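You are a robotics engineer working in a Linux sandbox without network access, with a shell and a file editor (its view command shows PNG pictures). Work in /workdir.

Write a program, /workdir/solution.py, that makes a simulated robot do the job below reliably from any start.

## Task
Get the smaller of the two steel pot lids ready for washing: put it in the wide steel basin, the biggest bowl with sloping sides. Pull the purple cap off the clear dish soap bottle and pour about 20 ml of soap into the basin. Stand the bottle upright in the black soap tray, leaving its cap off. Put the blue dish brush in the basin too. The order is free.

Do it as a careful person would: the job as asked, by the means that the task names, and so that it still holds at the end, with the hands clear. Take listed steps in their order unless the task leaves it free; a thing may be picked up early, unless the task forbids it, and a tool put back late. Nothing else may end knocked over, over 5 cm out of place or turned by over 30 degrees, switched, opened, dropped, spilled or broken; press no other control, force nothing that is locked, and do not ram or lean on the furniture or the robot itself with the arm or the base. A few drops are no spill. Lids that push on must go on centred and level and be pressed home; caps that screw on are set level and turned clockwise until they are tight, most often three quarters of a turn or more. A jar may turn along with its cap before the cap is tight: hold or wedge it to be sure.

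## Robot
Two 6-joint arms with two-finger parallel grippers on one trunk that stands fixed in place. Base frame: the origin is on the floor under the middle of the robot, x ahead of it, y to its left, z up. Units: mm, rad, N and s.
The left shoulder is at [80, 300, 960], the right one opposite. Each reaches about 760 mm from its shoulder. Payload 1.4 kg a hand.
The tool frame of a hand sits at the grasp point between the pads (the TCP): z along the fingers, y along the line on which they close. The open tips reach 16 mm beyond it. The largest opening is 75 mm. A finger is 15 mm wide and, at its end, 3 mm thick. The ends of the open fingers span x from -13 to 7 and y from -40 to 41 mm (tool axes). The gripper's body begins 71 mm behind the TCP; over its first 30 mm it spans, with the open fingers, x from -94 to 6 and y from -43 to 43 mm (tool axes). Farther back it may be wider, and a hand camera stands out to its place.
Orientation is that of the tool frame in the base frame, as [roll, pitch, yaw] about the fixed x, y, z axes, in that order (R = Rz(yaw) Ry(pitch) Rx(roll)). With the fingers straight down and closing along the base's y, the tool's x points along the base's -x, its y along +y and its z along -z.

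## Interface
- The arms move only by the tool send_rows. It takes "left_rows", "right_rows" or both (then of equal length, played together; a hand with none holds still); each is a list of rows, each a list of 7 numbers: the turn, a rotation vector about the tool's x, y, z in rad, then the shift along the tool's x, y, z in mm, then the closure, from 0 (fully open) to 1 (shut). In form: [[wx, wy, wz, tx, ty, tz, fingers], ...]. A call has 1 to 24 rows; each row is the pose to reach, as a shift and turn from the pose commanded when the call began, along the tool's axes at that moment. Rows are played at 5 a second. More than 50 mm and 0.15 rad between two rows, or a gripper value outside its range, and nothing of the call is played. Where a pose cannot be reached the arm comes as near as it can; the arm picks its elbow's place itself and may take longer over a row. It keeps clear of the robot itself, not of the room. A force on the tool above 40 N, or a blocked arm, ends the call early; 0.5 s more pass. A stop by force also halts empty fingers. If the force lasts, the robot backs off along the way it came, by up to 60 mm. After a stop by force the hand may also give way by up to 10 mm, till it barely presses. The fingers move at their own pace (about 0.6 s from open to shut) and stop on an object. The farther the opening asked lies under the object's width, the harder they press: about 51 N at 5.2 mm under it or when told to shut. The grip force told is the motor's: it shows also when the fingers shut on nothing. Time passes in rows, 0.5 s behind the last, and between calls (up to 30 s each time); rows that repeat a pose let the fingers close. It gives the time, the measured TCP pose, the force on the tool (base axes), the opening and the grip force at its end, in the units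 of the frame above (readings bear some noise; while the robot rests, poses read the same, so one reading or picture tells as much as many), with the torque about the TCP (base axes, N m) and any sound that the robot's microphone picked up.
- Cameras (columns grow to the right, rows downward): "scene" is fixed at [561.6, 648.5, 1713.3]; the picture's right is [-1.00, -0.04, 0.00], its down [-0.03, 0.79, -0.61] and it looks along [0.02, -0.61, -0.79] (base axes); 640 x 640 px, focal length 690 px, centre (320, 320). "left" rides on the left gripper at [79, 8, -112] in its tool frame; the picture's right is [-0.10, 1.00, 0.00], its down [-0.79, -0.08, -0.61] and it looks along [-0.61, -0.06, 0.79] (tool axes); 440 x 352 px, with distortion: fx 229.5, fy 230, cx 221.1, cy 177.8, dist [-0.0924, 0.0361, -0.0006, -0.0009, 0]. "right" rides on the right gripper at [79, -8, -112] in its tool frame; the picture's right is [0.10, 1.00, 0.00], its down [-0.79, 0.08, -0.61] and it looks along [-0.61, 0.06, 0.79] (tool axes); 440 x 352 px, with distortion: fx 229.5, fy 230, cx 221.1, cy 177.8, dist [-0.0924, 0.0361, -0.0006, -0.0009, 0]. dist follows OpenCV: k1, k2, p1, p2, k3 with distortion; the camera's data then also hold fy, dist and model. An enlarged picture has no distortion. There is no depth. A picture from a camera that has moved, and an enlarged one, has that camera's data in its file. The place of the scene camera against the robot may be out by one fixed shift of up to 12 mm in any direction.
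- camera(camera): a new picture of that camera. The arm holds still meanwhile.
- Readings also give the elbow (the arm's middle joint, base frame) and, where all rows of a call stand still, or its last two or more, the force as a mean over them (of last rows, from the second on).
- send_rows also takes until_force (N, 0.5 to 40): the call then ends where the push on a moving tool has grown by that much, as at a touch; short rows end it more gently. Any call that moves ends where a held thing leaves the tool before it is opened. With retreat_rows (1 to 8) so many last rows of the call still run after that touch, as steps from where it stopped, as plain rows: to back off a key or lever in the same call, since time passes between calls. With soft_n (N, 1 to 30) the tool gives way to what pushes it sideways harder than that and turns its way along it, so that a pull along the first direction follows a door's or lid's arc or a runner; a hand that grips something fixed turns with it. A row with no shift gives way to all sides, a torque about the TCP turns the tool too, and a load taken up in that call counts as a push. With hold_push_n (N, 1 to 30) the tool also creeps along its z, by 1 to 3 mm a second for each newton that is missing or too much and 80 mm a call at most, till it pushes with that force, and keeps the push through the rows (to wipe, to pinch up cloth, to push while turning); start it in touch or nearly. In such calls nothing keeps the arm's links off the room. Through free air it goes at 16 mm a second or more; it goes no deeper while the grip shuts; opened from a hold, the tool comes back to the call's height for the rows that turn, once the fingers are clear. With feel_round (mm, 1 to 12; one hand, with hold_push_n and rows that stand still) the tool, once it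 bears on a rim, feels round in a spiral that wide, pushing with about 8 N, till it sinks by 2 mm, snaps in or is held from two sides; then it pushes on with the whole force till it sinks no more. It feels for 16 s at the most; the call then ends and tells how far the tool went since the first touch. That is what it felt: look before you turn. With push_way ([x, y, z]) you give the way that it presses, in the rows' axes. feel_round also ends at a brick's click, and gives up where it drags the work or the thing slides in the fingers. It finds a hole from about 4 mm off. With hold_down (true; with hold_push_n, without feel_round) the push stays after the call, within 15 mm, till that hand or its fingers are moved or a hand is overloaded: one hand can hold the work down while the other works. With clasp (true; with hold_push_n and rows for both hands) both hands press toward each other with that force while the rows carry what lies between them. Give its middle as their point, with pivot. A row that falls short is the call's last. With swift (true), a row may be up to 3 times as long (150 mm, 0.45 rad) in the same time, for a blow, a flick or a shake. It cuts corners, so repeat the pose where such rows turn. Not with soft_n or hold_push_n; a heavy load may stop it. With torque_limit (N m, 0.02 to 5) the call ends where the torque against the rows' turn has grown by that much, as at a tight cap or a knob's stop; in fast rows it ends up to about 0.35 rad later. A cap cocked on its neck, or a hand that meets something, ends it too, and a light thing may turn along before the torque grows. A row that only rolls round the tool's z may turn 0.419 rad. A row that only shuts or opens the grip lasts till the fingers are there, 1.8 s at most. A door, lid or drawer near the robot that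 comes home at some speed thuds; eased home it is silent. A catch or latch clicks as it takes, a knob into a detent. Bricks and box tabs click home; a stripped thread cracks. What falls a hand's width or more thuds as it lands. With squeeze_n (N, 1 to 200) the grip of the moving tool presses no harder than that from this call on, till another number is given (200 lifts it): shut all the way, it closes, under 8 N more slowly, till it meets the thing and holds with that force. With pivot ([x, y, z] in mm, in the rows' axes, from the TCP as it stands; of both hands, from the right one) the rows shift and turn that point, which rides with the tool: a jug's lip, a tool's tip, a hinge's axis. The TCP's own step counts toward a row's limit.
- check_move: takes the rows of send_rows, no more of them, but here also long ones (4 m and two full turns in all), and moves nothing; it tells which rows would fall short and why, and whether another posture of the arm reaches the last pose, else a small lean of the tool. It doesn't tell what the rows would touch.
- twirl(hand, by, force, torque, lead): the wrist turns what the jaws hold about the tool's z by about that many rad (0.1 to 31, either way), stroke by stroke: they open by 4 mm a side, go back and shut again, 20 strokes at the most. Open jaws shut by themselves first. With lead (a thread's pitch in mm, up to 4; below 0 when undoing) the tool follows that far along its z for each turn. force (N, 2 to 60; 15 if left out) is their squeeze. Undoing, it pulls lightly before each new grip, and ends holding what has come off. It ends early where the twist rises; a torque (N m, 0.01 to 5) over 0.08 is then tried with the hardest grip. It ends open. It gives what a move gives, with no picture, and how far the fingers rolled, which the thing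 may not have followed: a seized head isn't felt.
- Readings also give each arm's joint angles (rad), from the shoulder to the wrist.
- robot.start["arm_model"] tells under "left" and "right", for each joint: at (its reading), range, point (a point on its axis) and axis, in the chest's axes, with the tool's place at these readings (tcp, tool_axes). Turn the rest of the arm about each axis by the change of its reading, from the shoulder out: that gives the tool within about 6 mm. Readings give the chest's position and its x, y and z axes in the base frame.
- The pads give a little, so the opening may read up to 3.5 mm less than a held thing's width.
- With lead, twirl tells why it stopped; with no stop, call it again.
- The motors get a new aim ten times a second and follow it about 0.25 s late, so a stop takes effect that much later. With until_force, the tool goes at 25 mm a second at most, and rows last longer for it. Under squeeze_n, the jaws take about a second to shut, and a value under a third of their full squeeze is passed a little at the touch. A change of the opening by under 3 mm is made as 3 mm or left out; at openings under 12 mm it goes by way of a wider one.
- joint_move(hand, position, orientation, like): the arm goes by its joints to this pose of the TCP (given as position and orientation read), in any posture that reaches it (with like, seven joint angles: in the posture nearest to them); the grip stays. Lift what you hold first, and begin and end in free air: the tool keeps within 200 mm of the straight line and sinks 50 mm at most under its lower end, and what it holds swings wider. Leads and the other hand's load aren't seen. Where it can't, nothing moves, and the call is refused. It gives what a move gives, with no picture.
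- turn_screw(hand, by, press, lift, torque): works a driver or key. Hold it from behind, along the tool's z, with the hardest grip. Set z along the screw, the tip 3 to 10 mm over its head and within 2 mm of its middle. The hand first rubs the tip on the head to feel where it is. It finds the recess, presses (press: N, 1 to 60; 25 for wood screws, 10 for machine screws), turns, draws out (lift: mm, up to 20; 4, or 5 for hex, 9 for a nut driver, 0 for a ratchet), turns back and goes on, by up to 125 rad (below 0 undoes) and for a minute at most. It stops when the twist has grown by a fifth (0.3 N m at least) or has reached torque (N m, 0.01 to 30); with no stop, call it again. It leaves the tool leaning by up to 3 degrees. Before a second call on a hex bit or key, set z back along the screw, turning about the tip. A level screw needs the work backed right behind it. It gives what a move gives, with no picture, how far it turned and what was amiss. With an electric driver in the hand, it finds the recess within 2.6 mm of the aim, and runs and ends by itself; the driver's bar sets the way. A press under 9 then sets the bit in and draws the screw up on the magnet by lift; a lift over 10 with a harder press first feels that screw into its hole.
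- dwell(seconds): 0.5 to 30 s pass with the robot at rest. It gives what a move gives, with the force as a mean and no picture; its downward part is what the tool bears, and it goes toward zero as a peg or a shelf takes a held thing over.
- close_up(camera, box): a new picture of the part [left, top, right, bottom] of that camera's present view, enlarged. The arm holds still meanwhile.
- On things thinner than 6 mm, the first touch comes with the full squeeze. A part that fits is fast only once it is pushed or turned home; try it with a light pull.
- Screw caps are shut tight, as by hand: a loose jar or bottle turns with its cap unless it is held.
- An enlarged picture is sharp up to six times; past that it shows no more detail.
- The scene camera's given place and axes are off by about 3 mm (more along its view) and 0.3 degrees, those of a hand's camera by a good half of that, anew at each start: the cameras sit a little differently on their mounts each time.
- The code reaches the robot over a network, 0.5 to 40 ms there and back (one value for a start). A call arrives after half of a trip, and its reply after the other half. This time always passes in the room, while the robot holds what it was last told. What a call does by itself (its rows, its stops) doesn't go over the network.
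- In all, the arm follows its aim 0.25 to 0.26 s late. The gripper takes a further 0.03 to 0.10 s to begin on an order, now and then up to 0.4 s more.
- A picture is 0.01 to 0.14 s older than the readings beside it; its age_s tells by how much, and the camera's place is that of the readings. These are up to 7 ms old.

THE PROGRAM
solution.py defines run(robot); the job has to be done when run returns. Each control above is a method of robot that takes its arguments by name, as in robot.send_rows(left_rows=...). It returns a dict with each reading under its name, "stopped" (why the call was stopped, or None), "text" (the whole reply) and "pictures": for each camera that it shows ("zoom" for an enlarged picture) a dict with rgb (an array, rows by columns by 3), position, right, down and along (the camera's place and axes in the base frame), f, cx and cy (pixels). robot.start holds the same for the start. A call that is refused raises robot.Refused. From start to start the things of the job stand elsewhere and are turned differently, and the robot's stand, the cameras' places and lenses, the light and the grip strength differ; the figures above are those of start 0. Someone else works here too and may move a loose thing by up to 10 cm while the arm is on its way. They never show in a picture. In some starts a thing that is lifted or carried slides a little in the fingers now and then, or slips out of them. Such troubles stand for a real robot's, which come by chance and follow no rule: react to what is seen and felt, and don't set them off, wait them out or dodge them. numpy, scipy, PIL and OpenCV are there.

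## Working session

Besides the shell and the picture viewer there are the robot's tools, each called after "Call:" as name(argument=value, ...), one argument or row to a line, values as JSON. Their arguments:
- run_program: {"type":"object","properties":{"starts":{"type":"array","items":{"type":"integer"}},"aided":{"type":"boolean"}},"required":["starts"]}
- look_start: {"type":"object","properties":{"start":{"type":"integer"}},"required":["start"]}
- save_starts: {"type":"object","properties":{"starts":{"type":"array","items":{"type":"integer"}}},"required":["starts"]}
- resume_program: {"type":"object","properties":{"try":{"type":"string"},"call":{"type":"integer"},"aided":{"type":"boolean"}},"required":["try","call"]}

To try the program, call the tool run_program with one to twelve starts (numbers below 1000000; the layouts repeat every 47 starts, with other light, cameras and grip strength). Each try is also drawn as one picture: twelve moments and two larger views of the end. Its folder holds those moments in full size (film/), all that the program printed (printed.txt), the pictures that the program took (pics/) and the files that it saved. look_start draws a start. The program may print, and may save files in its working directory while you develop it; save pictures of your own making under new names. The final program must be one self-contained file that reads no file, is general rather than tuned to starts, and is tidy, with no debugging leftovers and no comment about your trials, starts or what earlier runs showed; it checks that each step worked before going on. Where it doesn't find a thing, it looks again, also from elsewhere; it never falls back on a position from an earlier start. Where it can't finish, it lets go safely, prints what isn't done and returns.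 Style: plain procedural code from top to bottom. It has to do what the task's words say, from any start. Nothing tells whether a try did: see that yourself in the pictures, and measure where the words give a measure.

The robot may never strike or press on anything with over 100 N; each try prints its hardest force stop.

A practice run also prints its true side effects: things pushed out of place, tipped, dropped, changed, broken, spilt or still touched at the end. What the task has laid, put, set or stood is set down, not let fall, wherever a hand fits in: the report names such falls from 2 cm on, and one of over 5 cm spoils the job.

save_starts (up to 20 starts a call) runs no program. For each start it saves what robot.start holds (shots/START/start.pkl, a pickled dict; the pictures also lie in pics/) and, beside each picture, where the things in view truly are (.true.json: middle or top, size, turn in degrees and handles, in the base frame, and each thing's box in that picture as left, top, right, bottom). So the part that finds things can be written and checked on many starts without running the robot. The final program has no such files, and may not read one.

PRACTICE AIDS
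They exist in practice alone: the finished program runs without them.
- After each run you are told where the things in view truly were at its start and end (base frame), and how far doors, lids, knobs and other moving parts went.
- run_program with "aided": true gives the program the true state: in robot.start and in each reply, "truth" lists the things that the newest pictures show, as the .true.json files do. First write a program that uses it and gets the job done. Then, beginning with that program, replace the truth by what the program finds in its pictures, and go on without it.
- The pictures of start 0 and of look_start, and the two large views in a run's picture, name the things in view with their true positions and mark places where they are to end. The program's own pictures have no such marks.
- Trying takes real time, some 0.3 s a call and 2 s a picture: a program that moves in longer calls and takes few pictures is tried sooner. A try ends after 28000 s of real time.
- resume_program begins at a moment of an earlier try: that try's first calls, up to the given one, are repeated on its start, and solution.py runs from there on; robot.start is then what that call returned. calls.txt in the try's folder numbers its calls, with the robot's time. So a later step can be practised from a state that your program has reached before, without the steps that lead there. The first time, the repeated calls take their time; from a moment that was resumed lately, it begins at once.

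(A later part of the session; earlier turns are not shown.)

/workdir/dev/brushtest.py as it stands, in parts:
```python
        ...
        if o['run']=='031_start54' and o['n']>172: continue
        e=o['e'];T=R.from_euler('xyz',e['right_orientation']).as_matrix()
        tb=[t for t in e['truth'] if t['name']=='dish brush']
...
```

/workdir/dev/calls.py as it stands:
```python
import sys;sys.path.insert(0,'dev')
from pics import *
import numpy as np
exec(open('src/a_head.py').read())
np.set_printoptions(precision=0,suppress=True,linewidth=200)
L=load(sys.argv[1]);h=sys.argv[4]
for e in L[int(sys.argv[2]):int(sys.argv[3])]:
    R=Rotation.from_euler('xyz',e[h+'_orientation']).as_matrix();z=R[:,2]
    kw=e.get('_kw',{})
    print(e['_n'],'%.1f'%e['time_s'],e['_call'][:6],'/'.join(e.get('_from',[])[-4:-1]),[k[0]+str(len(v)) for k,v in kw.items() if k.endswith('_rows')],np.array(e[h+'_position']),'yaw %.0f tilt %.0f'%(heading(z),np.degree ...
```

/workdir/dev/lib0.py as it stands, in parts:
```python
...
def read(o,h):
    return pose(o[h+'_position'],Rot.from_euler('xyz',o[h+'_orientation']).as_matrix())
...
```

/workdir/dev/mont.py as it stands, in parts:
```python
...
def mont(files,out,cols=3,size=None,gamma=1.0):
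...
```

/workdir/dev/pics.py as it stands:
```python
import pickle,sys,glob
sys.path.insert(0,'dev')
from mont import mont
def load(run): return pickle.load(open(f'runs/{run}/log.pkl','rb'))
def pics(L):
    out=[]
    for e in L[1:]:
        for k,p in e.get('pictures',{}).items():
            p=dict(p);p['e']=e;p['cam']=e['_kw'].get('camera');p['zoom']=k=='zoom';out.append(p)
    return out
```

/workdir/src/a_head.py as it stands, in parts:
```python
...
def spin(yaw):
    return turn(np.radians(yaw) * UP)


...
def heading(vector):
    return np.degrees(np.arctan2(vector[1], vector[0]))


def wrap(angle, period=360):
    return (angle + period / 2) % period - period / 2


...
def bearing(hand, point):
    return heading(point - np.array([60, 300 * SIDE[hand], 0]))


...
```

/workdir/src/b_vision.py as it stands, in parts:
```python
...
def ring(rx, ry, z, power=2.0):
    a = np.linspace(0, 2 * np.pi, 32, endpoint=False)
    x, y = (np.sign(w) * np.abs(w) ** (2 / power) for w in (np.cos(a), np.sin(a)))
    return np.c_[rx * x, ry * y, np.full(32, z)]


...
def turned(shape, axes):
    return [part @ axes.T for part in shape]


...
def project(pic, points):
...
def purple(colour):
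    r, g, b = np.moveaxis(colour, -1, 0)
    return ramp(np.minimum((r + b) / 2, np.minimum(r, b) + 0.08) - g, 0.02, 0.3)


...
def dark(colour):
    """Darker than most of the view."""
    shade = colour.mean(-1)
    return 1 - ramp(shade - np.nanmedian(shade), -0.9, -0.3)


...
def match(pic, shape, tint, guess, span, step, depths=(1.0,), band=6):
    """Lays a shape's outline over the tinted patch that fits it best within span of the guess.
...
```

```bash
cd /workdir && python3 dev/calls.py 035_start14 18 118 right | cut -c1-200; python3 - <<'E'
import sys;sys.path.insert(0,'dev')
from pics import *
L=load('035_start14')
for e in L:
    for t in e.get('truth',[]):
        if t['name']=='dish soap bottle': print(e['_n'],t['centre'],t.get('yaw'),t.get('tilt'),e['right_position'],e['right_gripper_width'])
E
```

```text
18 21.2 send_r home_in/reach/move ['r3'] [558. -76. 975.] yaw 6 tilt 71 w 74.9 g 0.0 F [-5. -1.  0.] 
19 21.9 send_r home_in/reach/move ['r1'] [563. -74. 982.] yaw 6 tilt 72 w 74.9 g 0.0 F [-6. -3. -1.] 
20 21.9 close_ take_bottle/home_in/sight [] [563. -74. 982.] yaw 6 tilt 72 w 74.9 g 0.0 F [-6. -3. -1.] 
21 24.0 send_r take_bottle/reach/move ['r4'] [597. -67. 975.] yaw 7 tilt 72 w 74.9 g 0.1 F [-5. -2. -1.] 
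22 24.8 send_r take_bottle/reach/move ['r1'] [598. -66. 971.] yaw 7 tilt 72 w 74.9 g 0.1 F [-2. -0.  2.] 
23 28.1 send_r pull_cap/take_bottle/grasp ['r7'] [598. -66. 972.] yaw 7 tilt 72 w 41.3 g 27.1 F [-3. -2. -0.] 
24 29.5 send_r pull_cap/take_bottle/grasp ['r4'] [598. -66. 972.] yaw 7 tilt 72 w 41.3 g 55.6 F [-3. -1.  1.] 
25 29.5 camera attempt/pull_cap/take_bottle [] [598. -66. 972.] yaw 7 tilt 72 w 41.3 g 55.6 F [-3. -1.  1.] 
26 31.3 send_r take_bottle/lift/move ['r6'] [ 588.  -72. 1012.] yaw 7 tilt 70 w 41.3 g 55.1 F [ 1. -1. -3.] 
27 32.8 send_r take_bottle/lift/move ['r5'] [ 546.  -88. 1098.] yaw 7 tilt 72 w 41.3 g 55.7 F [ 1. -1. -4.] 
28 34.6 send_r attempt/pull_cap/move ['r6'] [ 438.  -54. 1075.] yaw 45 tilt 72 w 41.0 g 54.6 F [4. 2. 3.] 
29 36.3 send_r pull_cap/reach/move ['r6'] [441. -19. 998.] yaw 79 tilt 72 w 41.0 g 54.7 F [-7. -2. -2.] 
30 37.2 send_r pull_cap/reach/move ['r1'] [441. -19. 991.] yaw 80 tilt 72 w 41.0 g 54.2 F [-7. -0. -2.] 
31 38.7 send_r attempt/pull_cap/open_to ['l4'] [441. -19. 991.] yaw 80 tilt 72 w 41.0 g 54.4 F [-4.  0. -1.] 
32 42.2 send_r home_in/reach/move ['l14'] [441. -19. 992.] yaw 80 tilt 72 w 41.0 g 54.0 F [-4.  0. -1.] 
33 42.2 close_ pull_cap/home_in/sight [] [441. -19. 992.] yaw 80 tilt 72 w 41.0 g 54.0 F [-4.  0. -1.] 
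34 44.5 send_r home_in/reach/move ['l5'] [442. -19. 991.] yaw 80 tilt 72 w 41.0 g 54.9 F [-3. -0. -1.] 
35 44.5 close_ pull_cap/home_in/sight [] [442. -19. 991.] yaw 80 tilt 72 w 41.0 g 54.9 F [-3. -0. -1.] 
36 46.6 send_r pull_cap/reach/move ['l4'] [444. -25. 988.] yaw 79 tilt 71 w 41.0 g 54.2 F [-4. -2. -2.] 
37 47.3 send_r pull_cap/reach/move ['l1'] [444. -27. 987.] yaw 79 tilt 71 w 41.0 g 53.8 F [-3. -3. -2.] 
38 48.1 send_r pull_cap/reach/move ['l1'] [443. -28. 983.] yaw 79 tilt 70 w 41.0 g 54.2 F [-2. -4. -1.] 
39 48.8 send_r pull_cap/reach/move ['l1'] [443. -28. 982.] yaw 79 tilt 70 w 41.0 g 54.4 F [-4. -4. -1.] 
40 51.6 send_r attempt/pull_cap/grasp ['l7'] [439. -25. 983.] yaw 80 tilt 71 w 41.0 g 54.5 F [-4. -3. -1.] 
41 52.9 send_r attempt/pull_cap/grasp ['l4'] [439. -25. 983.] yaw 80 tilt 71 w 41.0 g 54.3 F [-2. -3.  0.] 
42 54.1 send_r run/attempt/pull_cap ['l3', 'r3'] [441. -21. 985.] yaw 81 tilt 73 w 41.0 g 53.8 F [-0. -3.  4.] 
43 55.2 send_r run/attempt/pull_cap ['l3', 'r3'] [442. -16. 985.] yaw 82 tilt 75 w 41.0 g 54.6 F [-1. -2.  7.] 
44 56.4 send_r run/attempt/pull_cap ['l3', 'r3'] [443. -19. 956.] yaw 81 tilt 73 w 41.0 g 54.3 F [-2. -2.  1.] 
45 57.4 send_r attempt/pull_cap/move ['l2'] [445. -19. 952.] yaw 81 tilt 73 w 41.0 g 54.2 F [-0. -1.  2.] 
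46 60.5 send_r pull_cap/park/move ['l13'] [445. -19. 951.] yaw 80 tilt 73 w 41.0 g 53.9 F [-0. -1.  1.] 
47 60.5 close_ pull_cap/collar_height/bottle_view [] [445. -19. 951.] yaw 80 tilt 73 w 41.0 g 53.9 F [-0. -1.  1.] 
48 62.5 send_r attempt/put_cap_down/move ['l6'] [445. -19. 951.] yaw 81 tilt 73 w 41.0 g 54.2 F [ 0. -0.  2.] 
49 65.4 send_r set_down/reach/move ['l12'] [445. -20. 951.] yaw 80 tilt 73 w 41.0 g 53.6 F [-0. -1.  1.] 
50 66.2 send_r set_down/reach/move ['l1'] [445. -20. 951.] yaw 80 tilt 73 w 41.0 g 53.7 F [-1. -1.  0.] 
51 67.3 send_r lower/shift/move ['l3'] [445. -20. 951.] yaw 81 tilt 73 w 41.0 g 54.0 F [-1. -1.  1.] 
52 68.5 send_r lower/shift/move ['l3'] [445. -20. 951.] yaw 81 tilt 73 w 41.0 g 53.9 F [-0. -2.  2.] 
53 69.6 send_r lower/shift/move ['l3'] [444. -20. 951.] yaw 81 tilt 73 w 41.0 g 53.7 F [-0. -1.  1.] 
54 70.7 send_r lower/shift/move ['l3'] [444. -20. 951.] yaw 80 tilt 73 w 41.0 g 54.6 F [ 0. -0.  1.] 
55 71.9 send_r lower/shift/move ['l3'] [444. -20. 951.] yaw 81 tilt 73 w 41.0 g 54.2 F [ 0. -1.  1.] 
56 73.0 send_r lower/shift/move ['l3'] [444. -20. 950.] yaw 81 tilt 73 w 41.0 g 54.7 F [-0. -1.  1.] 
57 74.2 send_r lower/shift/move ['l3'] [444. -20. 950.] yaw 81 tilt 73 w 41.0 g 54.4 F [-0. -0.  1.] 
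58 75.3 send_r lower/shift/move ['l3'] [444. -19. 950.] yaw 81 tilt 73 w 41.0 g 54.0 F [-1. -1.  1.] 
59 76.1 send_r set_down/shift/move ['l1'] [444. -19. 950.] yaw 80 tilt 73 w 41.0 g 54.1 F [-0.  0.  1.] 
60 76.1 camera attempt/put_cap_down/set_down [] [444. -19. 950.] yaw 80 tilt 73 w 41.0 g 54.1 F [-0.  0.  1.] 
61 77.7 send_r put_cap_down/set_down/open_to ['l4'] [444. -19. 950.] yaw 81 tilt 73 w 41.0 g 54.3 F [ 0. -0.  0.] 
62 79.4 send_r set_down/withdraw/move ['l6'] [444. -19. 950.] yaw 81 tilt 73 w 41.0 g 53.8 F [-1. -0.  1.] 
63 80.4 send_r withdraw/park/move ['l2'] [444. -19. 950.] yaw 81 tilt 73 w 41.0 g 54.0 F [ 0. -1.  1.] 
64 82.5 send_r withdraw/park/move ['l8'] [444. -19. 950.] yaw 80 tilt 72 w 41.0 g 54.5 F [ 0. -1.  1.] 
65 82.5 camera attempt/pour/find [] [444. -19. 950.] yaw 80 tilt 72 w 41.0 g 54.5 F [ 0. -1.  1.] 
66 84.0 send_r attempt/pour/move ['r4'] [ 446.  -20. 1071.] yaw 81 tilt 72 w 41.0 g 53.9 F [ 0.  0. -3.] 
67 87.3 send_r hold_upright/reach/move ['r13'] [ 591.  -29. 1108.] yaw 23 tilt 73 w 37.4 g 55.6 F [-9. -5. -6.] 
68 88.0 send_r hold_upright/reach/move ['r1'] [ 595.  -26. 1093.] yaw 23 tilt 72 w 37.4 g 55.3 F [-9. -4. -4.] 
69 100.5 dwell run/run/attempt [] [ 595.  -25. 1094.] yaw 23 tilt 72 w 37.4 g 54.7 F [-4. -3. -2.] 
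70 100.5 close_ soap_marks/collar_height/bottle_view [] [ 595.  -25. 1094.] yaw 23 tilt 72 w 37.4 g 54.7 F [-4. -3. -2.] 
71 100.5 close_ pour/soap_marks/bottle_view [] [ 595.  -25. 1094.] yaw 23 tilt 72 w 37.4 g 54.7 F [-4. -3. -2.] 
72 104.0 send_r pour/tip_bottle/move ['r14'] [ 670.   11. 1055.] yaw 22 tilt 90 w 37.4 g 55.2 F [-4. -3.  0.] 
73 106.0 send_r tip_bottle/reach/move ['r7'] [ 691.   27. 1034.] yaw 23 tilt 90 w 37.4 g 54.7 F [-9. -6.  1.] 
74 106.0 camera pour/tip_bottle/check_basin [] [ 691.   27. 1034.] yaw 23 tilt 90 w 37.4 g 54.7 F [-9. -6.  1.] 
75 107.6 send_r pour/tip_bottle/move ['r5'] [ 630.  133. 1038.] yaw 33 tilt 89 w 37.1 g 54.3 F [-4. -4. -4.] 
76 109.4 send_r tip_bottle/reach/move ['r6'] [ 645.  148. 1059.] yaw 32 tilt 92 w 37.1 g 54.2 F [-11. -11.  -0.] 
77 110.4 send_r tip_bottle/reach/move ['r2'] [ 647.  150. 1036.] yaw 33 tilt 90 w 37.1 g 53.8 F [-10.  -9.   0.] 
78 110.4 camera pour/tip_bottle/check_basin [] [ 647.  150. 1036.] yaw 33 tilt 90 w 37.1 g 53.8 F [-10.  -9.   0.] 
79 112.3 send_r pour/tip_bottle/move ['r6'] [ 662.    9. 1034.] yaw 23 tilt 88 w 37.1 g 53.9 F [ 8.  6. -2.] 
80 114.3 send_r tip_bottle/reach/move ['r7'] [ 682.   21. 1054.] yaw 23 tilt 92 w 37.1 g 54.2 F [-10.  -7.  -1.] 
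81 115.2 send_r tip_bottle/reach/move ['r2'] [ 686.   22. 1034.] yaw 22 tilt 90 w 37.1 g 53.7 F [-8. -5. -0.] 
82 115.2 camera pour/tip_bottle/check_basin [] [ 686.   22. 1034.] yaw 22 tilt 90 w 37.1 g 53.7 F [-8. -5. -0.] 
83 117.5 send_r attempt/pour/tip_bottle ['r8'] [ 686.   21. 1050.] yaw 22 tilt 90 w 37.1 g 53.9 F [ 0. -0. -0.] 
84 124.0 dwell run/attempt/pour [] [ 686.   21. 1049.] yaw 23 tilt 90 w 37.1 g 53.7 F [ 1. -1. -0.] 
85 124.0 camera attempt/pour/tip_bottle [] [ 686.   21. 1049.] yaw 23 tilt 90 w 37.1 g 53.7 F [ 1. -1. -0.] 
86 125.8 send_r pour/tip_bottle/move ['r6'] [ 620.  126. 1035.] yaw 32 tilt 88 w 37.1 g 53.8 F [-4. -5. -3.] 
87 129.2 send_r hold_upright/reach/move ['r14'] [ 557.   82. 1095.] yaw 33 tilt 72 w 37.1 g 54.5 F [ 2.  2. -1.] 
88 141.7 dwell run/run/attempt [] [ 557.   81. 1097.] yaw 33 tilt 73 w 37.1 g 53.9 F [ 1.  1. -2.] 
89 141.7 close_ soap_marks/collar_height/bottle_view [] [ 557.   81. 1097.] yaw 33 tilt 73 w 37.1 g 53.9 F [ 1.  1. -2.] 
90 141.7 close_ pour/soap_marks/bottle_view [] [ 557.   81. 1097.] yaw 33 tilt 73 w 37.1 g 53.9 F [ 1.  1. -2.] 
91 145.3 send_r pour/tip_bottle/move ['r14'] [ 622.  120. 1069.] yaw 32 tilt 90 w 37.1 g 53.3 F [-10.  -8.  -0.] 
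92 147.2 send_r tip_bottle/reach/move ['r7'] [ 640.  147. 1037.] yaw 33 tilt 91 w 37.1 g 53.9 F [-6. -8. -0.] 
93 147.2 camera pour/tip_bottle/check_basin [] [ 640.  147. 1037.] yaw 33 tilt 91 w 37.1 g 53.9 F [-6. -8. -0.] 
94 149.1 send_r pour/tip_bottle/move ['r6'] [ 667.    8. 1041.] yaw 23 tilt 89 w 37.1 g 54.3 F [-1. -0. -2.] 
95 151.0 send_r tip_bottle/reach/move ['r7'] [ 688.   17. 1052.] yaw 22 tilt 91 w 37.1 g 54.1 F [-7. -5. -1.] 
96 152.0 send_r tip_bottle/reach/move ['r2'] [ 689.   19. 1039.] yaw 22 tilt 90 w 37.1 g 53.7 F [0. 1. 0.] 
97 152.0 camera pour/tip_bottle/check_basin [] [ 689.   19. 1039.] yaw 22 tilt 90 w 37.1 g 53.7 F [0. 1. 0.] 
98 153.6 send_r pour/tip_bottle/move ['r5'] [ 630.  126. 1043.] yaw 31 tilt 89 w 31.2 g 51.2 F [-8. -6. -2.] 
99 157.8 send_r recover/put_back/move ['r18'] [ 600.  -61. 1103.] yaw 8 tilt 72 w 31.2 g 50.7 F [ 4.  3. -1.] 
100 159.3 send_r set_down/reach/move ['r5'] [ 598.  -64. 1051.] yaw 8 tilt 72 w 31.2 g 50.3 F [4. 3. 1.] 
101 160.5 send_r lower/shift/move ['r3'] [ 598.  -65. 1047.] yaw 8 tilt 72 w 31.2 g 50.4 F [3. 2. 1.] 
102 161.6 send_r lower/shift/move ['r3'] [ 598.  -66. 1043.] yaw 7 tilt 73 w 31.2 g 51.2 F [0. 1. 2.] 
103 162.8 send_r lower/shift/move ['r3'] [ 598.  -67. 1037.] yaw 7 tilt 73 w 31.2 g 50.7 F [1. 1. 3.] 
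104 163.9 send_r lower/shift/move ['r3'] [ 597.  -67. 1032.] yaw 7 tilt 73 w 31.2 g 50.8 F [0. 2. 1.] 
105 165.1 send_r lower/shift/move ['r3'] [ 597.  -67. 1029.] yaw 7 tilt 73 w 31.2 g 51.0 F [1. 0. 1.] 
106 166.2 send_r lower/shift/move ['r3'] [ 597.  -67. 1020.] yaw 7 tilt 73 w 31.2 g 50.4 F [ 1. -0.  1.] 
107 167.3 send_r lower/shift/move ['r3'] [ 598.  -66. 1014.] yaw 7 tilt 73 w 31.2 g 50.6 F [-0.  1.  2.] 
108 168.5 send_r lower/shift/move ['r3'] [ 598.  -66. 1006.] yaw 7 tilt 73 w 31.2 g 50.3 F [2. 1. 2.] 
109 169.6 send_r lower/shift/move ['r3'] [ 598.  -66. 1000.] yaw 7 tilt 73 w 31.2 g 50.5 F [4. 2. 2.] 
110 170.8 send_r lower/shift/move ['r3'] [599. -66. 996.] yaw 7 tilt 74 w 31.2 g 50.6 F [1. 2. 3.] 
111 171.9 send_r lower/shift/move ['r3'] [600. -65. 996.] yaw 8 tilt 75 w 31.2 g 51.2 F [3. 2. 2.] 
112 173.1 send_r lower/shift/move ['r3'] [601. -65. 995.] yaw 8 tilt 75 w 31.2 g 50.3 F [-1.  1.  4.] 
113 173.8 send_r set_down/shift/move ['r1'] [601. -65. 995.] yaw 8 tilt 75 w 31.2 g 50.2 F [-3. -1. -2.] 
114 173.8 camera recover/put_back/set_down [] [601. -65. 995.] yaw 8 tilt 75 w 31.2 g 50.2 F [-3. -1. -2.] 
115 175.4 send_r put_back/set_down/open_to ['r4'] [600. -66. 993.] yaw 8 tilt 74 w 57.3 g 0.2 F [-4. -1. -1.] 
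116 177.2 send_r set_down/withdraw/move ['r6'] [ 593.  -69. 1056.] yaw 7 tilt 73 w 57.3 g 0.0 F [-0.  0. -2.] 
117 179.9 send_r withdraw/park/move ['r11'] [ 347. -320.  977.] yaw 0 tilt 41 w 57.3 g 0.0 F [5. 2. 2.] 
0 [600.0, -70.0, 942.0] 180.0 0 [398.5, -300.9, 884.5] 74.9
1 [600.0, -70.0, 942.0] 180.0 0 [398.5, -301.1, 884.5] 74.9
2 [600.0, -70.0, 942.0] 180.0 0 [398.3, -300.8, 963.9] 74.9
3 [600.0, -70.0, 942.0] 180.0 0 [346.5, -318.3, 974.5] 74.9
4 [600.0, -70.0, 942.0] 180.0 0 [346.4, -318.3, 974.4] 74.9
5 [600.0, -70.0, 942.0] 180.0 0 [344.1, -318.7, 970.5] 74.9
6 [600.0, -70.0, 942.0] 180.0 0 [344.1, -318.7, 970.5] 74.9
7 [600.0, -70.0, 942.0] 180.0 0 [344.1, -318.7, 970.5] 74.9
8 [600.0, -70.0, 942.0] 180.0 0 [344.1, -318.7, 970.5] 74.9
9 [600.0, -70.0, 942.0] 180.0 0 [344.1, -318.7, 970.5] 74.9
10 [600.0, -70.0, 942.0] 180.0 0 [344.0, -318.8, 970.5] 74.9
11 [600.0, -70.0, 942.0] 180.0 0 [449.0, -87.2, 1030.3] 74.9
12 [600.0, -70.0, 942.0] 180.0 0 [449.0, -87.2, 1030.3] 74.9
13 [600.0, -70.0, 942.0] 180.0 0 [461.0, -65.5, 1038.8] 74.9
14 [600.0, -70.0, 942.0] 180.0 0 [461.0, -65.5, 1038.8] 74.9
15 [600.0, -70.0, 942.0] 180.0 0 [461.0, -65.5, 1038.8] 74.9
16 [600.0, -70.0, 942.0] 180.0 0 [523.2, -70.5, 999.0] 74.9
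17 [600.0, -70.0, 942.0] 180.0 0 [523.2, -70.5, 999.0] 74.9
18 [600.0, -70.0, 942.0] 180.0 0 [558.5, -76.0, 975.1] 74.9
19 [600.0, -70.0, 942.0] 180.0 0 [562.8, -74.1, 981.9] 74.9
20 [600.0, -70.0, 942.0] 180.0 0 [562.8, -74.1, 981.9] 74.9
21 [600.0, -70.0, 942.0] 180.0 0 [597.2, -66.9, 975.3] 74.9
22 [600.0, -70.0, 942.0] 180.0 0 [597.5, -66.5, 971.2] 74.9
23 [600.0, -68.0, 942.0] -178.0 1 [598.2, -66.5, 971.5] 41.3
24 [600.0, -68.0, 942.0] -178.0 1 [598.2, -66.5, 971.5] 41.3
25 [600.0, -68.0, 942.0] -178.0 1 [598.2, -66.5, 971.5] 41.3
26 [589.0, -73.0, 981.0] -178.0 3 [588.1, -71.6, 1011.7] 41.3
27 [547.0, -89.0, 1068.0] -178.0 1 [545.5, -87.7, 1098.5] 41.3
28 [432.0, -54.0, 1045.0] -141.0 5 [438.1, -53.6, 1074.8] 41.0
29 [433.0, -26.0, 973.0] -106.0 5 [440.7, -19.0, 998.0] 41.0
30 [433.0, -26.0, 967.0] -106.0 6 [441.0, -19.2, 991.2] 41.0
31 [433.0, -26.0, 967.0] -106.0 6 [441.1, -19.2, 991.3] 41.0
32 [433.0, -26.0, 967.0] -106.0 6 [441.4, -19.4, 991.5] 41.0
33 [433.0, -26.0, 967.0] -106.0 6 [441.4, -19.4, 991.5] 41.0
34 [434.0, -26.0, 966.0] -106.0 6 [441.5, -19.3, 991.1] 41.0
35 [434.0, -26.0, 966.0] -106.0 6 [441.5, -19.3, 991.1] 41.0
36 [437.0, -34.0, 964.0] -107.0 6 [444.1, -25.4, 988.5] 41.0
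37 [437.0, -36.0, 963.0] -107.0 7 [444.0, -26.6, 987.1] 41.0
38 [436.0, -37.0, 958.0] -108.0 7 [443.0, -27.5, 983.0] 41.0
39 [435.0, -37.0, 958.0] -108.0 7 [442.7, -27.7, 982.5] 41.0
40 [432.0, -34.0, 959.0] -107.0 8 [439.4, -25.3, 983.1] 41.0
41 [432.0, -34.0, 959.0] -107.0 8 [439.4, -25.3, 983.0] 41.0
42 [434.0, -29.0, 961.0] -106.0 8 [441.2, -20.8, 985.2] 41.0
43 [435.0, -24.0, 962.0] -105.0 9 [441.7, -16.5, 984.7] 41.0
44 [437.0, -27.0, 932.0] -105.0 7 [443.0, -18.6, 955.5] 41.0
45 [439.0, -28.0, 928.0] -106.0 7 [444.9, -19.4, 951.6] 41.0
46 [439.0, -28.0, 927.0] -106.0 7 [444.8, -19.4, 951.3] 41.0
47 [439.0, -28.0, 927.0] -106.0 7 [444.8, -19.4, 951.3] 41.0
48 [438.0, -28.0, 927.0] -106.0 7 [444.8, -19.4, 951.2] 41.0
49 [438.0, -28.0, 927.0] -106.0 7 [444.7, -19.6, 951.0] 41.0
50 [438.0, -28.0, 927.0] -106.0 7 [444.6, -19.5, 950.9] 41.0
51 [438.0, -28.0, 927.0] -106.0 7 [444.6, -19.5, 950.9] 41.0
52 [438.0, -28.0, 927.0] -106.0 7 [444.6, -19.5, 950.8] 41.0
53 [438.0, -28.0, 927.0] -106.0 7 [444.5, -19.5, 950.7] 41.0
54 [438.0, -28.0, 927.0] -106.0 7 [444.5, -19.5, 950.6] 41.0
55 [438.0, -28.0, 927.0] -106.0 7 [444.5, -19.5, 950.6] 41.0
56 [438.0, -28.0, 926.0] -106.0 7 [444.5, -19.5, 950.5] 41.0
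57 [438.0, -28.0, 926.0] -106.0 7 [444.5, -19.5, 950.5] 41.0
58 [438.0, -28.0, 926.0] -106.0 7 [444.4, -19.4, 950.4] 41.0
59 [438.0, -28.0, 926.0] -106.0 7 [444.4, -19.4, 950.3] 41.0
60 [438.0, -28.0, 926.0] -106.0 7 [444.4, -19.4, 950.3] 41.0
61 [438.0, -28.0, 926.0] -106.0 7 [444.4, -19.4, 950.2] 41.0
62 [438.0, -28.0, 926.0] -106.0 7 [444.3, -19.4, 950.1] 41.0
63 [438.0, -28.0, 926.0] -106.0 7 [444.3, -19.4, 950.1] 41.0
64 [438.0, -28.0, 926.0] -106.0 7 [444.3, -19.4, 950.0] 41.0
65 [438.0, -28.0, 926.0] -106.0 7 [444.3, -19.4, 950.0] 41.0
66 [439.0, -28.0, 1047.0] -106.0 8 [446.0, -20.5, 1071.4] 41.0
67 [590.0, -29.0, 1067.0] -159.0 6 [591.4, -28.6, 1108.2] 37.4
68 [592.0, -26.0, 1052.0] -159.0 6 [594.8, -25.7, 1092.7] 37.4
69 [592.0, -26.0, 1052.0] -159.0 6 [595.1, -25.2, 1093.5] 37.4
70 [592.0, -26.0, 1052.0] -159.0 6 [595.1, -25.2, 1093.5] 37.4
71 [592.0, -26.0, 1052.0] -159.0 6 [595.1, -25.2, 1093.5] 37.4
72 [694.0, -13.0, 1021.0] -141.0 55 [669.7, 10.7, 1054.8] 37.4
73 [719.0, -2.0, 1008.0] -136.0 73 [690.9, 27.1, 1033.7] 37.4
74 [719.0, -2.0, 1009.0] -136.0 73 [690.9, 27.1, 1033.7] 37.4
75 [657.0, 113.0, 1002.0] -129.0 57 [630.4, 133.2, 1038.1] 37.1
76 [678.0, 124.0, 1032.0] -127.0 73 [645.2, 147.6, 1059.0] 37.1
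77 [679.0, 125.0, 1009.0] -127.0 74 [647.1, 149.9, 1035.6] 37.1
78 [679.0, 125.0, 1009.0] -127.0 74 [647.1, 149.9, 1035.6] 37.1
79 [685.0, -12.0, 1000.0] -139.0 57 [662.4, 9.3, 1034.4] 37.1
80 [711.0, -7.0, 1029.0] -136.0 73 [682.4, 20.7, 1053.8] 37.1
81 [714.0, -7.0, 1009.0] -137.0 73 [686.4, 21.7, 1034.1] 37.1
82 [714.0, -7.0, 1009.0] -137.0 73 [686.4, 21.7, 1034.1] 37.1
83 [716.0, -10.0, 1036.0] -136.0 93 [686.4, 21.2, 1049.7] 37.1
84 [716.0, -9.0, 1035.0] -136.0 92 [686.3, 21.3, 1049.4] 37.1
85 [716.0, -9.0, 1035.0] -136.0 92 [686.3, 21.3, 1049.4] 37.1
86 [647.0, 105.0, 1000.0] -130.0 57 [620.1, 125.7, 1035.3] 37.1
87 [552.0, 83.0, 1051.0] -148.0 6 [556.7, 81.6, 1095.4] 37.1
88 [552.0, 82.0, 1052.0] -148.0 6 [556.9, 81.4, 1097.2] 37.1
89 [552.0, 82.0, 1052.0] -148.0 6 [556.9, 81.4, 1097.2] 37.1
90 [552.0, 82.0, 1052.0] -148.0 6 [556.9, 81.4, 1097.2] 37.1
91 [649.0, 100.0, 1033.0] -130.0 56 [621.9, 120.4, 1068.7] 37.1
92 [672.0, 122.0, 1010.0] -126.0 74 [639.5, 146.9, 1037.0] 37.1
93 [672.0, 122.0, 1010.0] -126.0 74 [639.5, 146.9, 1037.0] 37.1
94 [690.0, -14.0, 1007.0] -139.0 57 [667.4, 7.5, 1040.9] 37.1
95 [716.0, -11.0, 1027.0] -137.0 73 [688.2, 17.1, 1052.4] 37.1
96 [717.0, -10.0, 1013.0] -137.0 73 [689.3, 19.2, 1038.6] 37.1
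97 [717.0, -10.0, 1013.0] -137.0 73 [689.3, 19.2, 1038.6] 37.1
98 [663.0, 101.0, 1001.0] -132.0 55 [629.6, 125.9, 1042.9] 31.2
99 [599.0, -57.0, 1049.0] -173.0 4 [600.5, -61.1, 1102.8] 31.2
100 [596.0, -61.0, 998.0] -173.0 5 [597.6, -64.3, 1050.8] 31.2
101 [597.0, -62.0, 994.0] -174.0 5 [597.9, -65.2, 1046.7] 31.2
102 [597.0, -63.0, 990.0] -174.0 5 [598.5, -66.1, 1042.8] 31.2
103 [597.0, -63.0, 985.0] -174.0 5 [597.7, -66.6, 1037.3] 31.2
104 [596.0, -64.0, 979.0] -174.0 5 [596.9, -67.2, 1032.0] 31.2
105 [597.0, -64.0, 976.0] -174.0 5 [596.7, -67.1, 1028.7] 31.2
106 [597.0, -64.0, 968.0] -174.0 5 [597.0, -66.7, 1020.0] 31.2
107 [597.0, -64.0, 961.0] -174.0 5 [597.6, -66.5, 1013.7] 31.2
108 [598.0, -63.0, 953.0] -174.0 5 [598.4, -66.4, 1005.9] 31.2
109 [598.0, -63.0, 947.0] -174.0 5 [597.8, -65.7, 999.8] 31.2
110 [599.0, -63.0, 943.0] -174.0 5 [598.8, -66.0, 995.6] 31.2
111 [602.0, -62.0, 943.0] -174.0 6 [599.9, -64.7, 995.5] 31.2
112 [603.0, -61.0, 943.0] -174.0 6 [601.2, -65.1, 994.9] 31.2
113 [603.0, -62.0, 943.0] -174.0 6 [601.3, -65.3, 995.4] 31.2
114 [603.0, -62.0, 943.0] -174.0 6 [601.3, -65.3, 995.4] 31.2
115 [604.0, -54.0, 942.0] -174.0 0 [600.0, -66.0, 992.9] 57.3
116 [604.0, -53.0, 942.0] -173.0 0 [592.6, -68.9, 1055.5] 57.3
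117 [604.0, -53.0, 942.0] -173.0 0 [347.0, -319.5, 977.1] 57.3
118 [604.0, -53.0, 942.0] -173.0 0 [347.0, -319.6, 977.1] 57.3
119 [604.0, -53.0, 942.0] -173.0 0 [344.5, -319.6, 972.2] 57.3
120 [604.0, -53.0, 942.0] -173.0 0 [344.5, -319.6, 972.2] 57.3
121 [604.0, -53.0, 942.0] -173.0 0 [344.0, -319.4, 971.3] 57.3
122 [604.0, -53.0, 942.0] -173.0 0 [344.0, -319.4, 971.3] 57.3
123 [604.0, -53.0, 942.0] -173.0 0 [343.9, -319.4, 971.1] 57.3
124 [604.0, -53.0, 942.0] -173.0 0 [343.9, -319.4, 971.1] 57.3
125 [604.0, -53.0, 942.0] -173.0 0 [343.9, -319.4, 971.0] 57.3
126 [604.0, -53.0, 942.0] -173.0 0 [343.9, -319.4, 971.0] 57.3
127 [604.0, -53.0, 942.0] -173.0 0 [343.8, -319.4, 970.9] 57.3
128 [604.0, -53.0, 942.0] -173.0 0 [343.8, -319.4, 970.9] 57.3
129 [604.0, -53.0, 942.0] -173.0 0 [343.8, -319.4, 970.8] 57.3
130 [604.0, -53.0, 942.0] -173.0 0 [343.7, -319.4, 970.8] 57.3
131 [604.0, -53.0, 942.0] -173.0 0 [343.7, -319.4, 970.8] 57.3
132 [604.0, -53.0, 942.0] -173.0 0 [343.7, -319.5, 970.9] 57.3
133 [604.0, -53.0, 942.0] -173.0 0 [343.7, -319.4, 970.9] 57.3
134 [604.0, -53.0, 942.0] -173.0 0 [343.7, -319.4, 970.9] 57.3
135 [604.0, -53.0, 942.0] -173.0 0 [343.6, -319.5, 970.7] 57.3
136 [604.0, -53.0, 942.0] -173.0 0 [343.6, -319.5, 970.7] 57.3
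137 [604.0, -53.0, 942.0] -173.0 0 [343.5, -319.5, 970.7] 57.3
138 [604.0, -53.0, 942.0] -173.0 0 [343.5, -319.5, 970.7] 57.3
139 [604.0, -53.0, 942.0] -173.0 0 [343.5, -319.4, 970.6] 57.3
140 [604.0, -53.0, 942.0] -173.0 0 [343.5, -319.5, 970.6] 57.3
141 [604.0, -53.0, 942.0] -173.0 0 [343.4, -319.5, 970.4] 57.3
142 [604.0, -53.0, 942.0] -173.0 0 [343.4, -319.5, 970.4] 57.3
143 [604.0, -53.0, 942.0] -173.0 0 [343.4, -319.6, 970.5] 57.3
144 [604.0, -53.0, 942.0] -173.0 0 [343.4, -319.6, 970.4] 57.3
145 [604.0, -53.0, 942.0] -173.0 0 [343.3, -319.7, 970.3] 57.3
146 [604.0, -53.0, 942.0] -173.0 0 [343.3, -319.6, 970.3] 57.3
147 [604.0, -53.0, 942.0] -173.0 0 [343.3, -319.6, 970.3] 57.3
148 [604.0, -53.0, 942.0] -173.0 0 [343.3, -319.7, 970.2] 57.3
149 [604.0, -53.0, 942.0] -173.0 0 [343.3, -319.7, 970.2] 57.3
150 [604.0, -53.0, 942.0] -173.0 0 [343.2, -319.6, 970.2] 57.3
151 [604.0, -53.0, 942.0] -173.0 0 [343.2, -319.7, 970.1] 57.3
152 [604.0, -53.0, 942.0] -173.0 0 [343.2, -319.7, 970.1] 57.3
153 [604.0, -53.0, 942.0] -173.0 0 [343.2, -319.7, 970.1] 57.3
154 [604.0, -53.0, 942.0] -173.0 0 [343.2, -319.7, 970.0] 57.3
155 [604.0, -53.0, 942.0] -173.0 0 [343.1, -319.7, 970.0] 57.3
156 [604.0, -53.0, 942.0] -173.0 0 [343.1, -319.6, 970.0] 57.3
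157 [604.0, -53.0, 942.0] -173.0 0 [343.1, -319.6, 970.0] 57.3
158 [604.0, -53.0, 942.0] -173.0 0 [342.9, -319.5, 969.9] 57.3
159 [604.0, -53.0, 942.0] -173.0 0 [342.9, -319.5, 969.9] 57.3
160 [604.0, -53.0, 942.0] -173.0 0 [342.8, -319.5, 969.8] 57.3
161 [604.0, -53.0, 942.0] -173.0 0 [342.8, -319.5, 969.8] 57.3
162 [604.0, -53.0, 942.0] -173.0 0 [342.8, -319.5, 969.8] 57.3
163 [604.0, -53.0, 942.0] -173.0 0 [342.8, -319.5, 969.8] 57.3
164 [604.0, -53.0, 942.0] -173.0 0 [344.1, -318.7, 969.3] 57.3
165 [604.0, -53.0, 942.0] -173.0 0 [344.0, -318.6, 969.2] 57.3
166 [604.0, -53.0, 942.0] -173.0 0 [344.1, -320.2, 968.6] 57.3
```

```bash
cd /workdir && cat dev/mont.py; python3 - <<'E'
import sys;sys.path.insert(0,'dev')
from pics import *
import numpy as np
exec(open('src/a_head.py').read());exec(open('src/b_vision.py').read())
ims=[]
L=load('035_start14');P=pics(L)
p=[p for p in P if p['e']['_n']==120][0]
u,v=project(p,[604,-53,960]).astype(int);ims.append(p['rgb'][v-60:v+60,u-60:u+60])
ims.append([p for p in P if p['e']['_n']==70][0]['rgb'])
ims.append([p for p in P if p['e']['_n']==17][0]['rgb'])
for r in ['035_start54','035_start18','035_start19']:
    L=load(r);P=pics(L)
    ims.append([p for p in P if 'stand_bottle' in p['e']['_from'] and p['zoom']][-1]['rgb'])
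mont(ims,'view/a.png',3,330,0.7)
E
```

```text
import sys
from PIL import Image, ImageDraw
import numpy as np
def mont(files,out,cols=3,size=None,gamma=1.0):
    ims=[Image.open(f).convert('RGB') if isinstance(f,str) else Image.fromarray(f) for f in files]
    if size: ims=[i.resize((size,int(size*i.height/i.width)),Image.LANCZOS) for i in ims]
    w=max(i.width for i in ims);h=max(i.height for i in ims)
    rows=(len(ims)+cols-1)//cols
    m=Image.new('RGB',(w*cols,h*rows))
    for k,i in enumerate(ims):
        if gamma!=1: i=Image.fromarray((255*(np.array(i)/255.)**gamma).astype('uint8'))
        if isinstance(files[k],str): ImageDraw.Draw(i).text((3,3),'/'.join(files[k].split('/')[-3:]),fill=(255,255,0))
        m.paste(i,((k%cols)*w,(k//cols)*h))
    m.save(out)
if __name__=='__main__':
    mont(sys.argv[5:],sys.argv[1],int(sys.argv[2]),int(sys.argv[3]) or None,float(sys.argv[4]))
```

View /workdir/view/a.png

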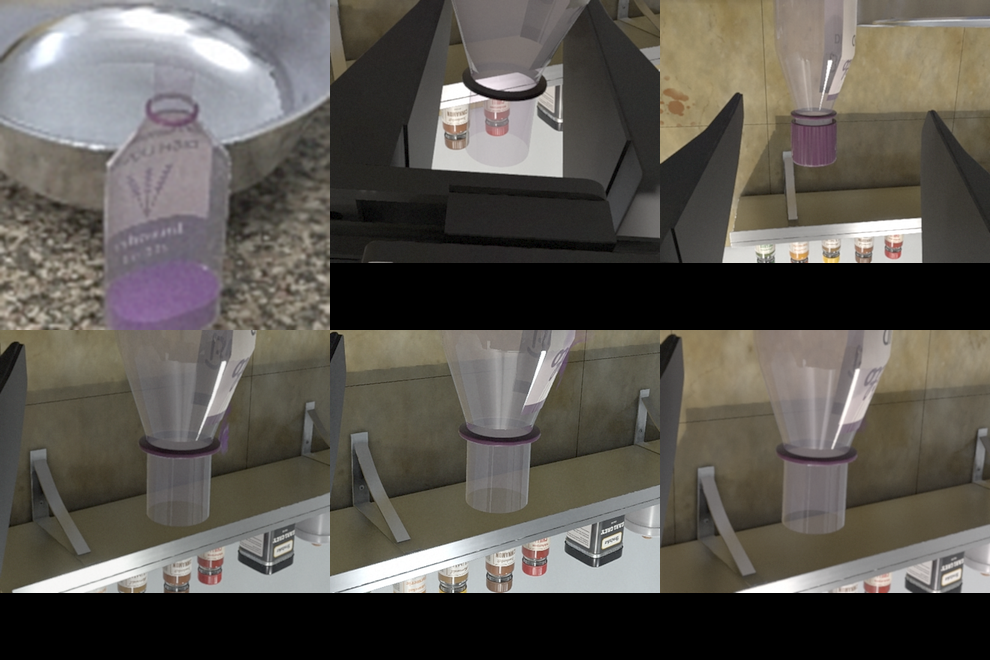

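```bash
cd /workdir && cat > dev/brushend.py <<'E'
import sys,glob;sys.path.insert(0,'dev')
from pics import *
import numpy as np
exec(open('src/a_head.py').read())
np.set_printoptions(precision=0,suppress=True,linewidth=200)
def T(e,n): return next((t for t in e.get('truth',[]) if t['name']==n),None)
for r in sys.argv[1:]:
  for d in sorted(glob.glob(f'runs/{r}*')):
    L=load(d[5:]);S=[e for e in L[1:] if 'brush_to_basin' in e['_from'] and 'set_down' in e['_from'] or e['_from'][-3:-1]==['brush_to_basin','find']]
    k=[i for i,e in enumerate(S) if 'open_to' in e['_from']]
    if not k: continue
    a,b,z=S[k[-1]-1],S[k[-1]],S[-1]
    if not T(a,'steel basin'): continue
    B=np.array(T(a,'steel basin')['centre'],float);Y=spin(bearing('left',B))
    def rel(p): return (np.array(p)-[B[0],B[1],0])@Y
    R=Rotation.from_euler('xyz',a['left_orientation']).as_matrix()
    print(d[5:],'tcp',rel(a['left_position']),'tilt %.0f'%np.degrees(np.arccos(-R[2,2])),'| brush',*[f"{rel(T(e,'dish brush')['centre'])} t{T(e,'dish brush')['tilt']} y{wrap(T(e,'dish brush')['yaw']-bearing('left',B),180):.0f}" for e in (a,z)],'| basin moved',rel(T(z,'steel basin')['centre'])[:2],'lid',rel(T(z,'small steel lid')['centre']) if T(z,'small steel lid') else None)
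E
python3 dev/brushend.py 02 03; cat dev/sightall.py
```

```text
import sys,pickle,time;sys.path.insert(0,'dev');sys.path.insert(0,'.')
import numpy as np, solution as S
from scipy.spatial.transform import Rotation as R
np.set_printoptions(precision=0,suppress=True)
O=pickle.load(open('/tmp/sights.pkl','rb'))
name=sys.argv[1];runs=sys.argv[2].split(',')
got=[]
S.dbg=lambda *a: got.append(a)
last=None;t0=time.time();k=0
for o in O:
    if o['name']!=name or not any(o['run'].startswith(r) for r in runs): continue
    h=o['hand'];T=R.from_euler('xyz',o['e'][h+'_orientation']).as_matrix();yaw=S.heading(T[:,2])+(180 if name=='handle' else 0)
    S.close_up=lambda *a:o['pic']
    back=np.linalg.norm(o['at']-o['e'][h+'_position']);span=18+back/2
    try: S.sight(None,h,name,S.pose(o['at'],S.spin(yaw)),span)
    except S.Trouble: pass
    g=got[-1];k+=1
    if o['run']!=last: print();print(o['run'],end=' ');last=o['run']
    print('| %s %.2f>%.2f d%.0f t%s'%(h[0],o['fit'],g[-1],np.linalg.norm(g[2]-o['place']),','.join('%.0f'%a for a in g[4] if abs(a)>.5) or 0),end=' ',flush=True)
print((time.time()-t0)/k)Traceback (most recent call last):
  File "/workdir/dev/brushend.py", line 9, in <module>
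    L=load(d[5:]);S=[e for e in L[1:] if 'brush_to_basin' in e['_from'] and 'set_down' in e['_from'] or e['_from'][-3:-1]==['brush_to_basin','find']]
  File "/workdir/dev/pics.py", line 4, in load
    def load(run): return pickle.load(open(f'runs/{run}/log.pkl','rb'))
                                      ~~~~^^^^^^^^^^^^^^^^^^^^^^^^^^^^
FileNotFoundError: [Errno 2] No such file or directory: 'runs/029_start0/log.pkl'
```

```bash
cd /workdir && cat > dev/necktest.py <<'E'
import sys,glob;sys.path.insert(0,'dev')
from pics import *
import numpy as np
exec(open('src/a_head.py').read());exec(open('src/b_vision.py').read())
np.set_printoptions(precision=1,suppress=True,linewidth=200)
rings=[ring(r,r,z) for r in (10.5,13) for z in (-17,-15)]
seg=[np.array([r[(k+j)%32] for r in rings for j in (0,1,2)]) for k in range(0,32,2)]
near=seg[3:13]
def dp(c): return np.maximum(dark(c),purple(c))
def dps(c): return dark(c)+2*purple(c)
ims=[]
for d in sorted(glob.glob('runs/03[0-5]*')):
    try: L=load(d[5:])
    except Exception: continue
    P=[p for p in pics(L) if 'stand_bottle' in p['e']['_from'] and p['zoom']]
    if not P: continue
    p=P[-1];e=p['e'];R=Rotation.from_euler('xyz',e['right_orientation']).as_matrix()
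    yaw=heading(R[:,2]);g=np.array(e['right_position'])+60*R[:,2]+spin(yaw)@[7,0,58]
    out=[]
    for sh,t in ((seg,dark),(near,dark),(seg,dp),(near,dp),(seg,dps),(seg,purple)):
        pl,fit=match(p,turned(sh,spin(yaw)),t,g,35,0.8,1+0.25*np.linspace(-1,1,9),4)
        pl,fit=match(p,turned(sh,spin(yaw)),t,pl,5,0.45,1+0.1*np.linspace(-1,1,9),5)
        out.append(f'{(pl-g)@spin(yaw)} {fit:.2f}'.replace('  ',' '))
    print(d[5:],*out,sep=' | ')
E
python3 dev/necktest.py
```

```text
030_start2 | [-13.6  1.3 21.8] 0.62 | [-17.4  1.2 19.9] 0.79 | [-17.2  1.3 20.2] 0.67 | [-16.1  1.3 20.8] 0.84 | [-15.5  1.4 21.1] 0.67 | [-14.7  1.4 21.8] 0.64
030_start58 | [ 2.5 -4.8 20.8] 0.61 | [ 1.2 -4.9 20.2] 0.78 | [ 1.1 -4.8 20.5] 0.66 | [ 0.7 -4.8 20.4] 0.85 | [ 1.8 -4.8 21. ] 0.69 | [ 6. -4.6 23.3] 0.66
030_start60 | [-3.8 2.7 21.5] 0.59 | [-7.9 2.4 19.6] 0.73 | [-2.5 2.8 22.5] 0.63 | [-6.7 2.5 20.5] 0.83 | [ 0.2 2.9 23.9] 0.64 | [ 9.3 3.2 28.6] 0.63
030_start8 | [-11.8 -6.9 16.5] 0.60 | [-11.6 -6.9 16.6] 0.79 | [-6.6 -6.7 19.4] 0.65 | [-9.1 -6.8 18.3] 0.86 | [-4.2 -6.7 20.6] 0.66 | [ 2.5 -6.6 24.1] 0.64
030_start9 | [28.  6.6 24.8] 0.52 | [55.2 6.8 36.2] 0.63 | [21.9 6.6 22.9] 0.64 | [23.7 6.8 23.7] 0.78 | [21.  6.7 22.4] 0.63 | [26.4 7.2 24.9] 0.61
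031_start48 | [ 9.5 -5.3 -2.3] 0.57 | [ 6. -5.4 -3.4] 0.71 | [ 4.1 -5.3 -3.5] 0.66 | [ 7.2 -5.2 -2.4] 0.83 | [ 3.9 -5.2 -3.5] 0.64 | [14.4 -5.  0.1] 0.62
031_start50 | [ 9.5 -2.6 12.4] 0.55 | [ 5.4 -2.9 10.8] 0.69 | [ 7.5 -3. 12.3] 0.62 | [-1.5 -3.2 8.7] 0.82 | [ 7.1 -3. 12.2] 0.63 | [13.1 -3.1 14.9] 0.59
031_start51 | [35.8 -0.3 29.3] 0.53 | [31.6 -0.5 27.5] 0.65 | [17.  0.3 22. ] 0.65 | [12.3 0.3 20. ] 0.84 | [18.8 0.6 22.7] 0.64 | [19.3 0.8 23.2] 0.62
031_start52 | [15.3 -4.1 12.2] 0.55 | [ 9.9 -4.3 10. ] 0.68 | [ 9. -4.5 10.4] 0.66 | [10.9 -4.3 11.2] 0.84 | [ 7.9 -4.3 9.9] 0.66 | [ 5.2 -4.3 9. ] 0.65
031_start54 | [ 6.6 3.2 10.7] 0.55 | [14.4 3.3 13.8] 0.67 | [ 5.  3.6 10.7] 0.66 | [-2.3 3.3 7.8] 0.82 | [ 7.5 3.7 11.6] 0.64 | [15.8 4.2 15.1] 0.63
031_start59 | [10.7 -2.4 14.5] 0.52 | [12.6 -2.2 15.3] 0.64 | [ 2.4 -2.8 11.9] 0.64 | [ 5.1 -2.6 13.1] 0.80 | [ 1.6 -2.8 11.6] 0.64 | [ 8.9 -2.7 14.8] 0.61
035_start16 | [ 12.3 -16.8 10. ] 0.54 | [ 11.8 -16.8  9.8] 0.67 | [ 8.7 -17.1  9.4] 0.63 | [ 3.3 -17.  7.3] 0.80 | [ 6.7 -16.9  8.6] 0.64 | [ 6.1 -16.7  8.6] 0.63
035_start18 | [18.3 1.2 12.6] 0.55 | [37.8 1. 20. ] 0.65 | [18.  1.6 13.2] 0.67 | [18.5 1.6 13.5] 0.84 | [17.8 1.6 13.2] 0.66 | [19.3 1.7 14. ] 0.64
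035_start19 | [ 9.4 -5.6 11.8] 0.53 | [11.5 -5.5 12.7] 0.61 | [17.6 -5.4 15.9] 0.63 | [13.5 -5.4 14.3] 0.78 | [ 8.8 -5.4 12.3] 0.62 | [16.5 -5.3 15.6] 0.61
035_start54 | [29.7 1.2 18.3] 0.56 | [28.2 1.1 17.8] 0.68 | [13.  1.7 12.4] 0.63 | [13.2 1.7 12.6] 0.78 | [16.4 1.8 13.7] 0.62 | [22.7 2.2 16.4] 0.60
035_start59 | [ 0.3 -2.7 4.4] 0.54 | [ 5.8 -2.5 6.5] 0.65 | [ 4.7 -2.7 6.8] 0.66 | [-1.5 -2.8 4.5] 0.81 | [ 4.2 -2.7 6.6] 0.65 | [ 4.5 -2.7 7. ] 0.61
```

```bash
cd /workdir && sed -i 's|^    L=load(d\[5:\]);S=|    if not glob.glob(d+"/log.pkl"): continue\n    L=load(d[5:]);S=|' dev/brushend.py && python3 dev/brushend.py 03
```

```text
030_start2 tcp [-118.   35.  968.] tilt 36 | brush [-47.  37. 947.] t21 y2 [-43.  38. 934.] t26 y5 | basin moved [0. 0.] lid [ -4.  -0. 895.]
030_start58 tcp [-95.  27. 946.] tilt 38 | brush [-29.  28. 943.] t16 y3 [-33.  28. 932.] t26 y1 | basin moved [ 0. -1.] lid [ -3.  -0. 895.]
030_start6 tcp [-97.  20. 943.] tilt 38 | brush [-18.  21. 945.] t16 y4 [-27.  16. 933.] t23 y2 | basin moved [0. 0.] lid [  1.  -1. 895.]
030_start60 tcp [-95.  30. 944.] tilt 42 | brush [-26.  29. 938.] t18 y2 [-29.  24. 934.] t21 y1 | basin moved [-1. -0.] lid [ -0.  -2. 895.]
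030_start71 tcp [-111.   24.  953.] tilt 40 | brush [-18.  22. 937.] t18 y-2 [-30.  20. 932.] t24 y-7 | basin moved [-2. -3.] lid [ -8.  -3. 895.]
030_start77 tcp [-95.  29. 958.] tilt 40 | brush [-24.  29. 935.] t20 y-2 [-48.  30. 933.] t23 y6 | basin moved [-17.   9.] lid [-21.   9. 895.]
030_start8 tcp [-102.   17.  951.] tilt 38 | brush [-30.  20. 931.] t22 y-1 [-48.  21. 928.] t25 y3 | basin moved [-13.   5.] lid [-93. 334. 887.]
030_start9 tcp [-95.  25. 938.] tilt 36 | brush [-18.  26. 942.] t16 y-0 [-29.  18. 932.] t25 y-4 | basin moved [-2. -1.] lid [ -3.  -3. 895.]
031_start48 tcp [-118.   30.  974.] tilt 34 | brush [-53.  39. 951.] t22 y0 [-47.  39. 937.] t26 y2 | basin moved [0. 0.] lid [ -3.   3. 895.]
031_start50 tcp [-102.   32.  961.] tilt 45 | brush [-44.  36. 940.] t22 y1 [-44.  38. 937.] t24 y-0 | basin moved [0. 0.] lid [ -1.   4. 895.]
031_start51 tcp [-101.   33.  947.] tilt 45 | brush [-40.  38. 938.] t20 y6 [-40.  38. 935.] t23 y4 | basin moved [-3.  1.] lid [ -4.   2. 895.]
031_start52 tcp [-105.   29.  953.] tilt 36 | brush [-44.  28. 939.] t21 y2 [-40.  34. 933.] t25 y2 | basin moved [-2.  1.] lid [ -5.   0. 895.]
031_start59 tcp [-114.   26.  971.] tilt 36 | brush [-54.  28. 942.] t30 y-0 [-57.  27. 933.] t28 y-0 | basin moved [-1.  1.] lid [-108.  140.  933.]
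035_start16 tcp [-116.   22.  966.] tilt 38 | brush [-53.  24. 959.] t21 y-0 [-43.  29. 933.] t25 y9 | basin moved [-4.  2.] lid [ -8.   2. 895.]
035_start18 tcp [-96.  34. 940.] tilt 39 | brush [-33.  32. 944.] t17 y1 [-35.  30. 933.] t23 y-2 | basin moved [-6.  3.] lid [-11.   4. 895.]
035_start19 tcp [-90.  23. 930.] tilt 40 | brush [-20.  21. 935.] t21 y-2 [-31.  21. 931.] t24 y-5 | basin moved [-3.  1.] lid [ -8.   1. 895.]
035_start54 tcp [-93.  27. 940.] tilt 41 | brush [-32.  27. 933.] t22 y-1 [-37.  30. 932.] t24 y-5 | basin moved [-7.  0.] lid [-10.   1. 895.]
035_start59 tcp [-100.   28.  952.] tilt 36 | brush [-34.  27. 933.] t25 y-1 [-38.  27. 929.] t26 y-9 | basin moved [-5.  3.] lid [ 69. 253. 887.]
```

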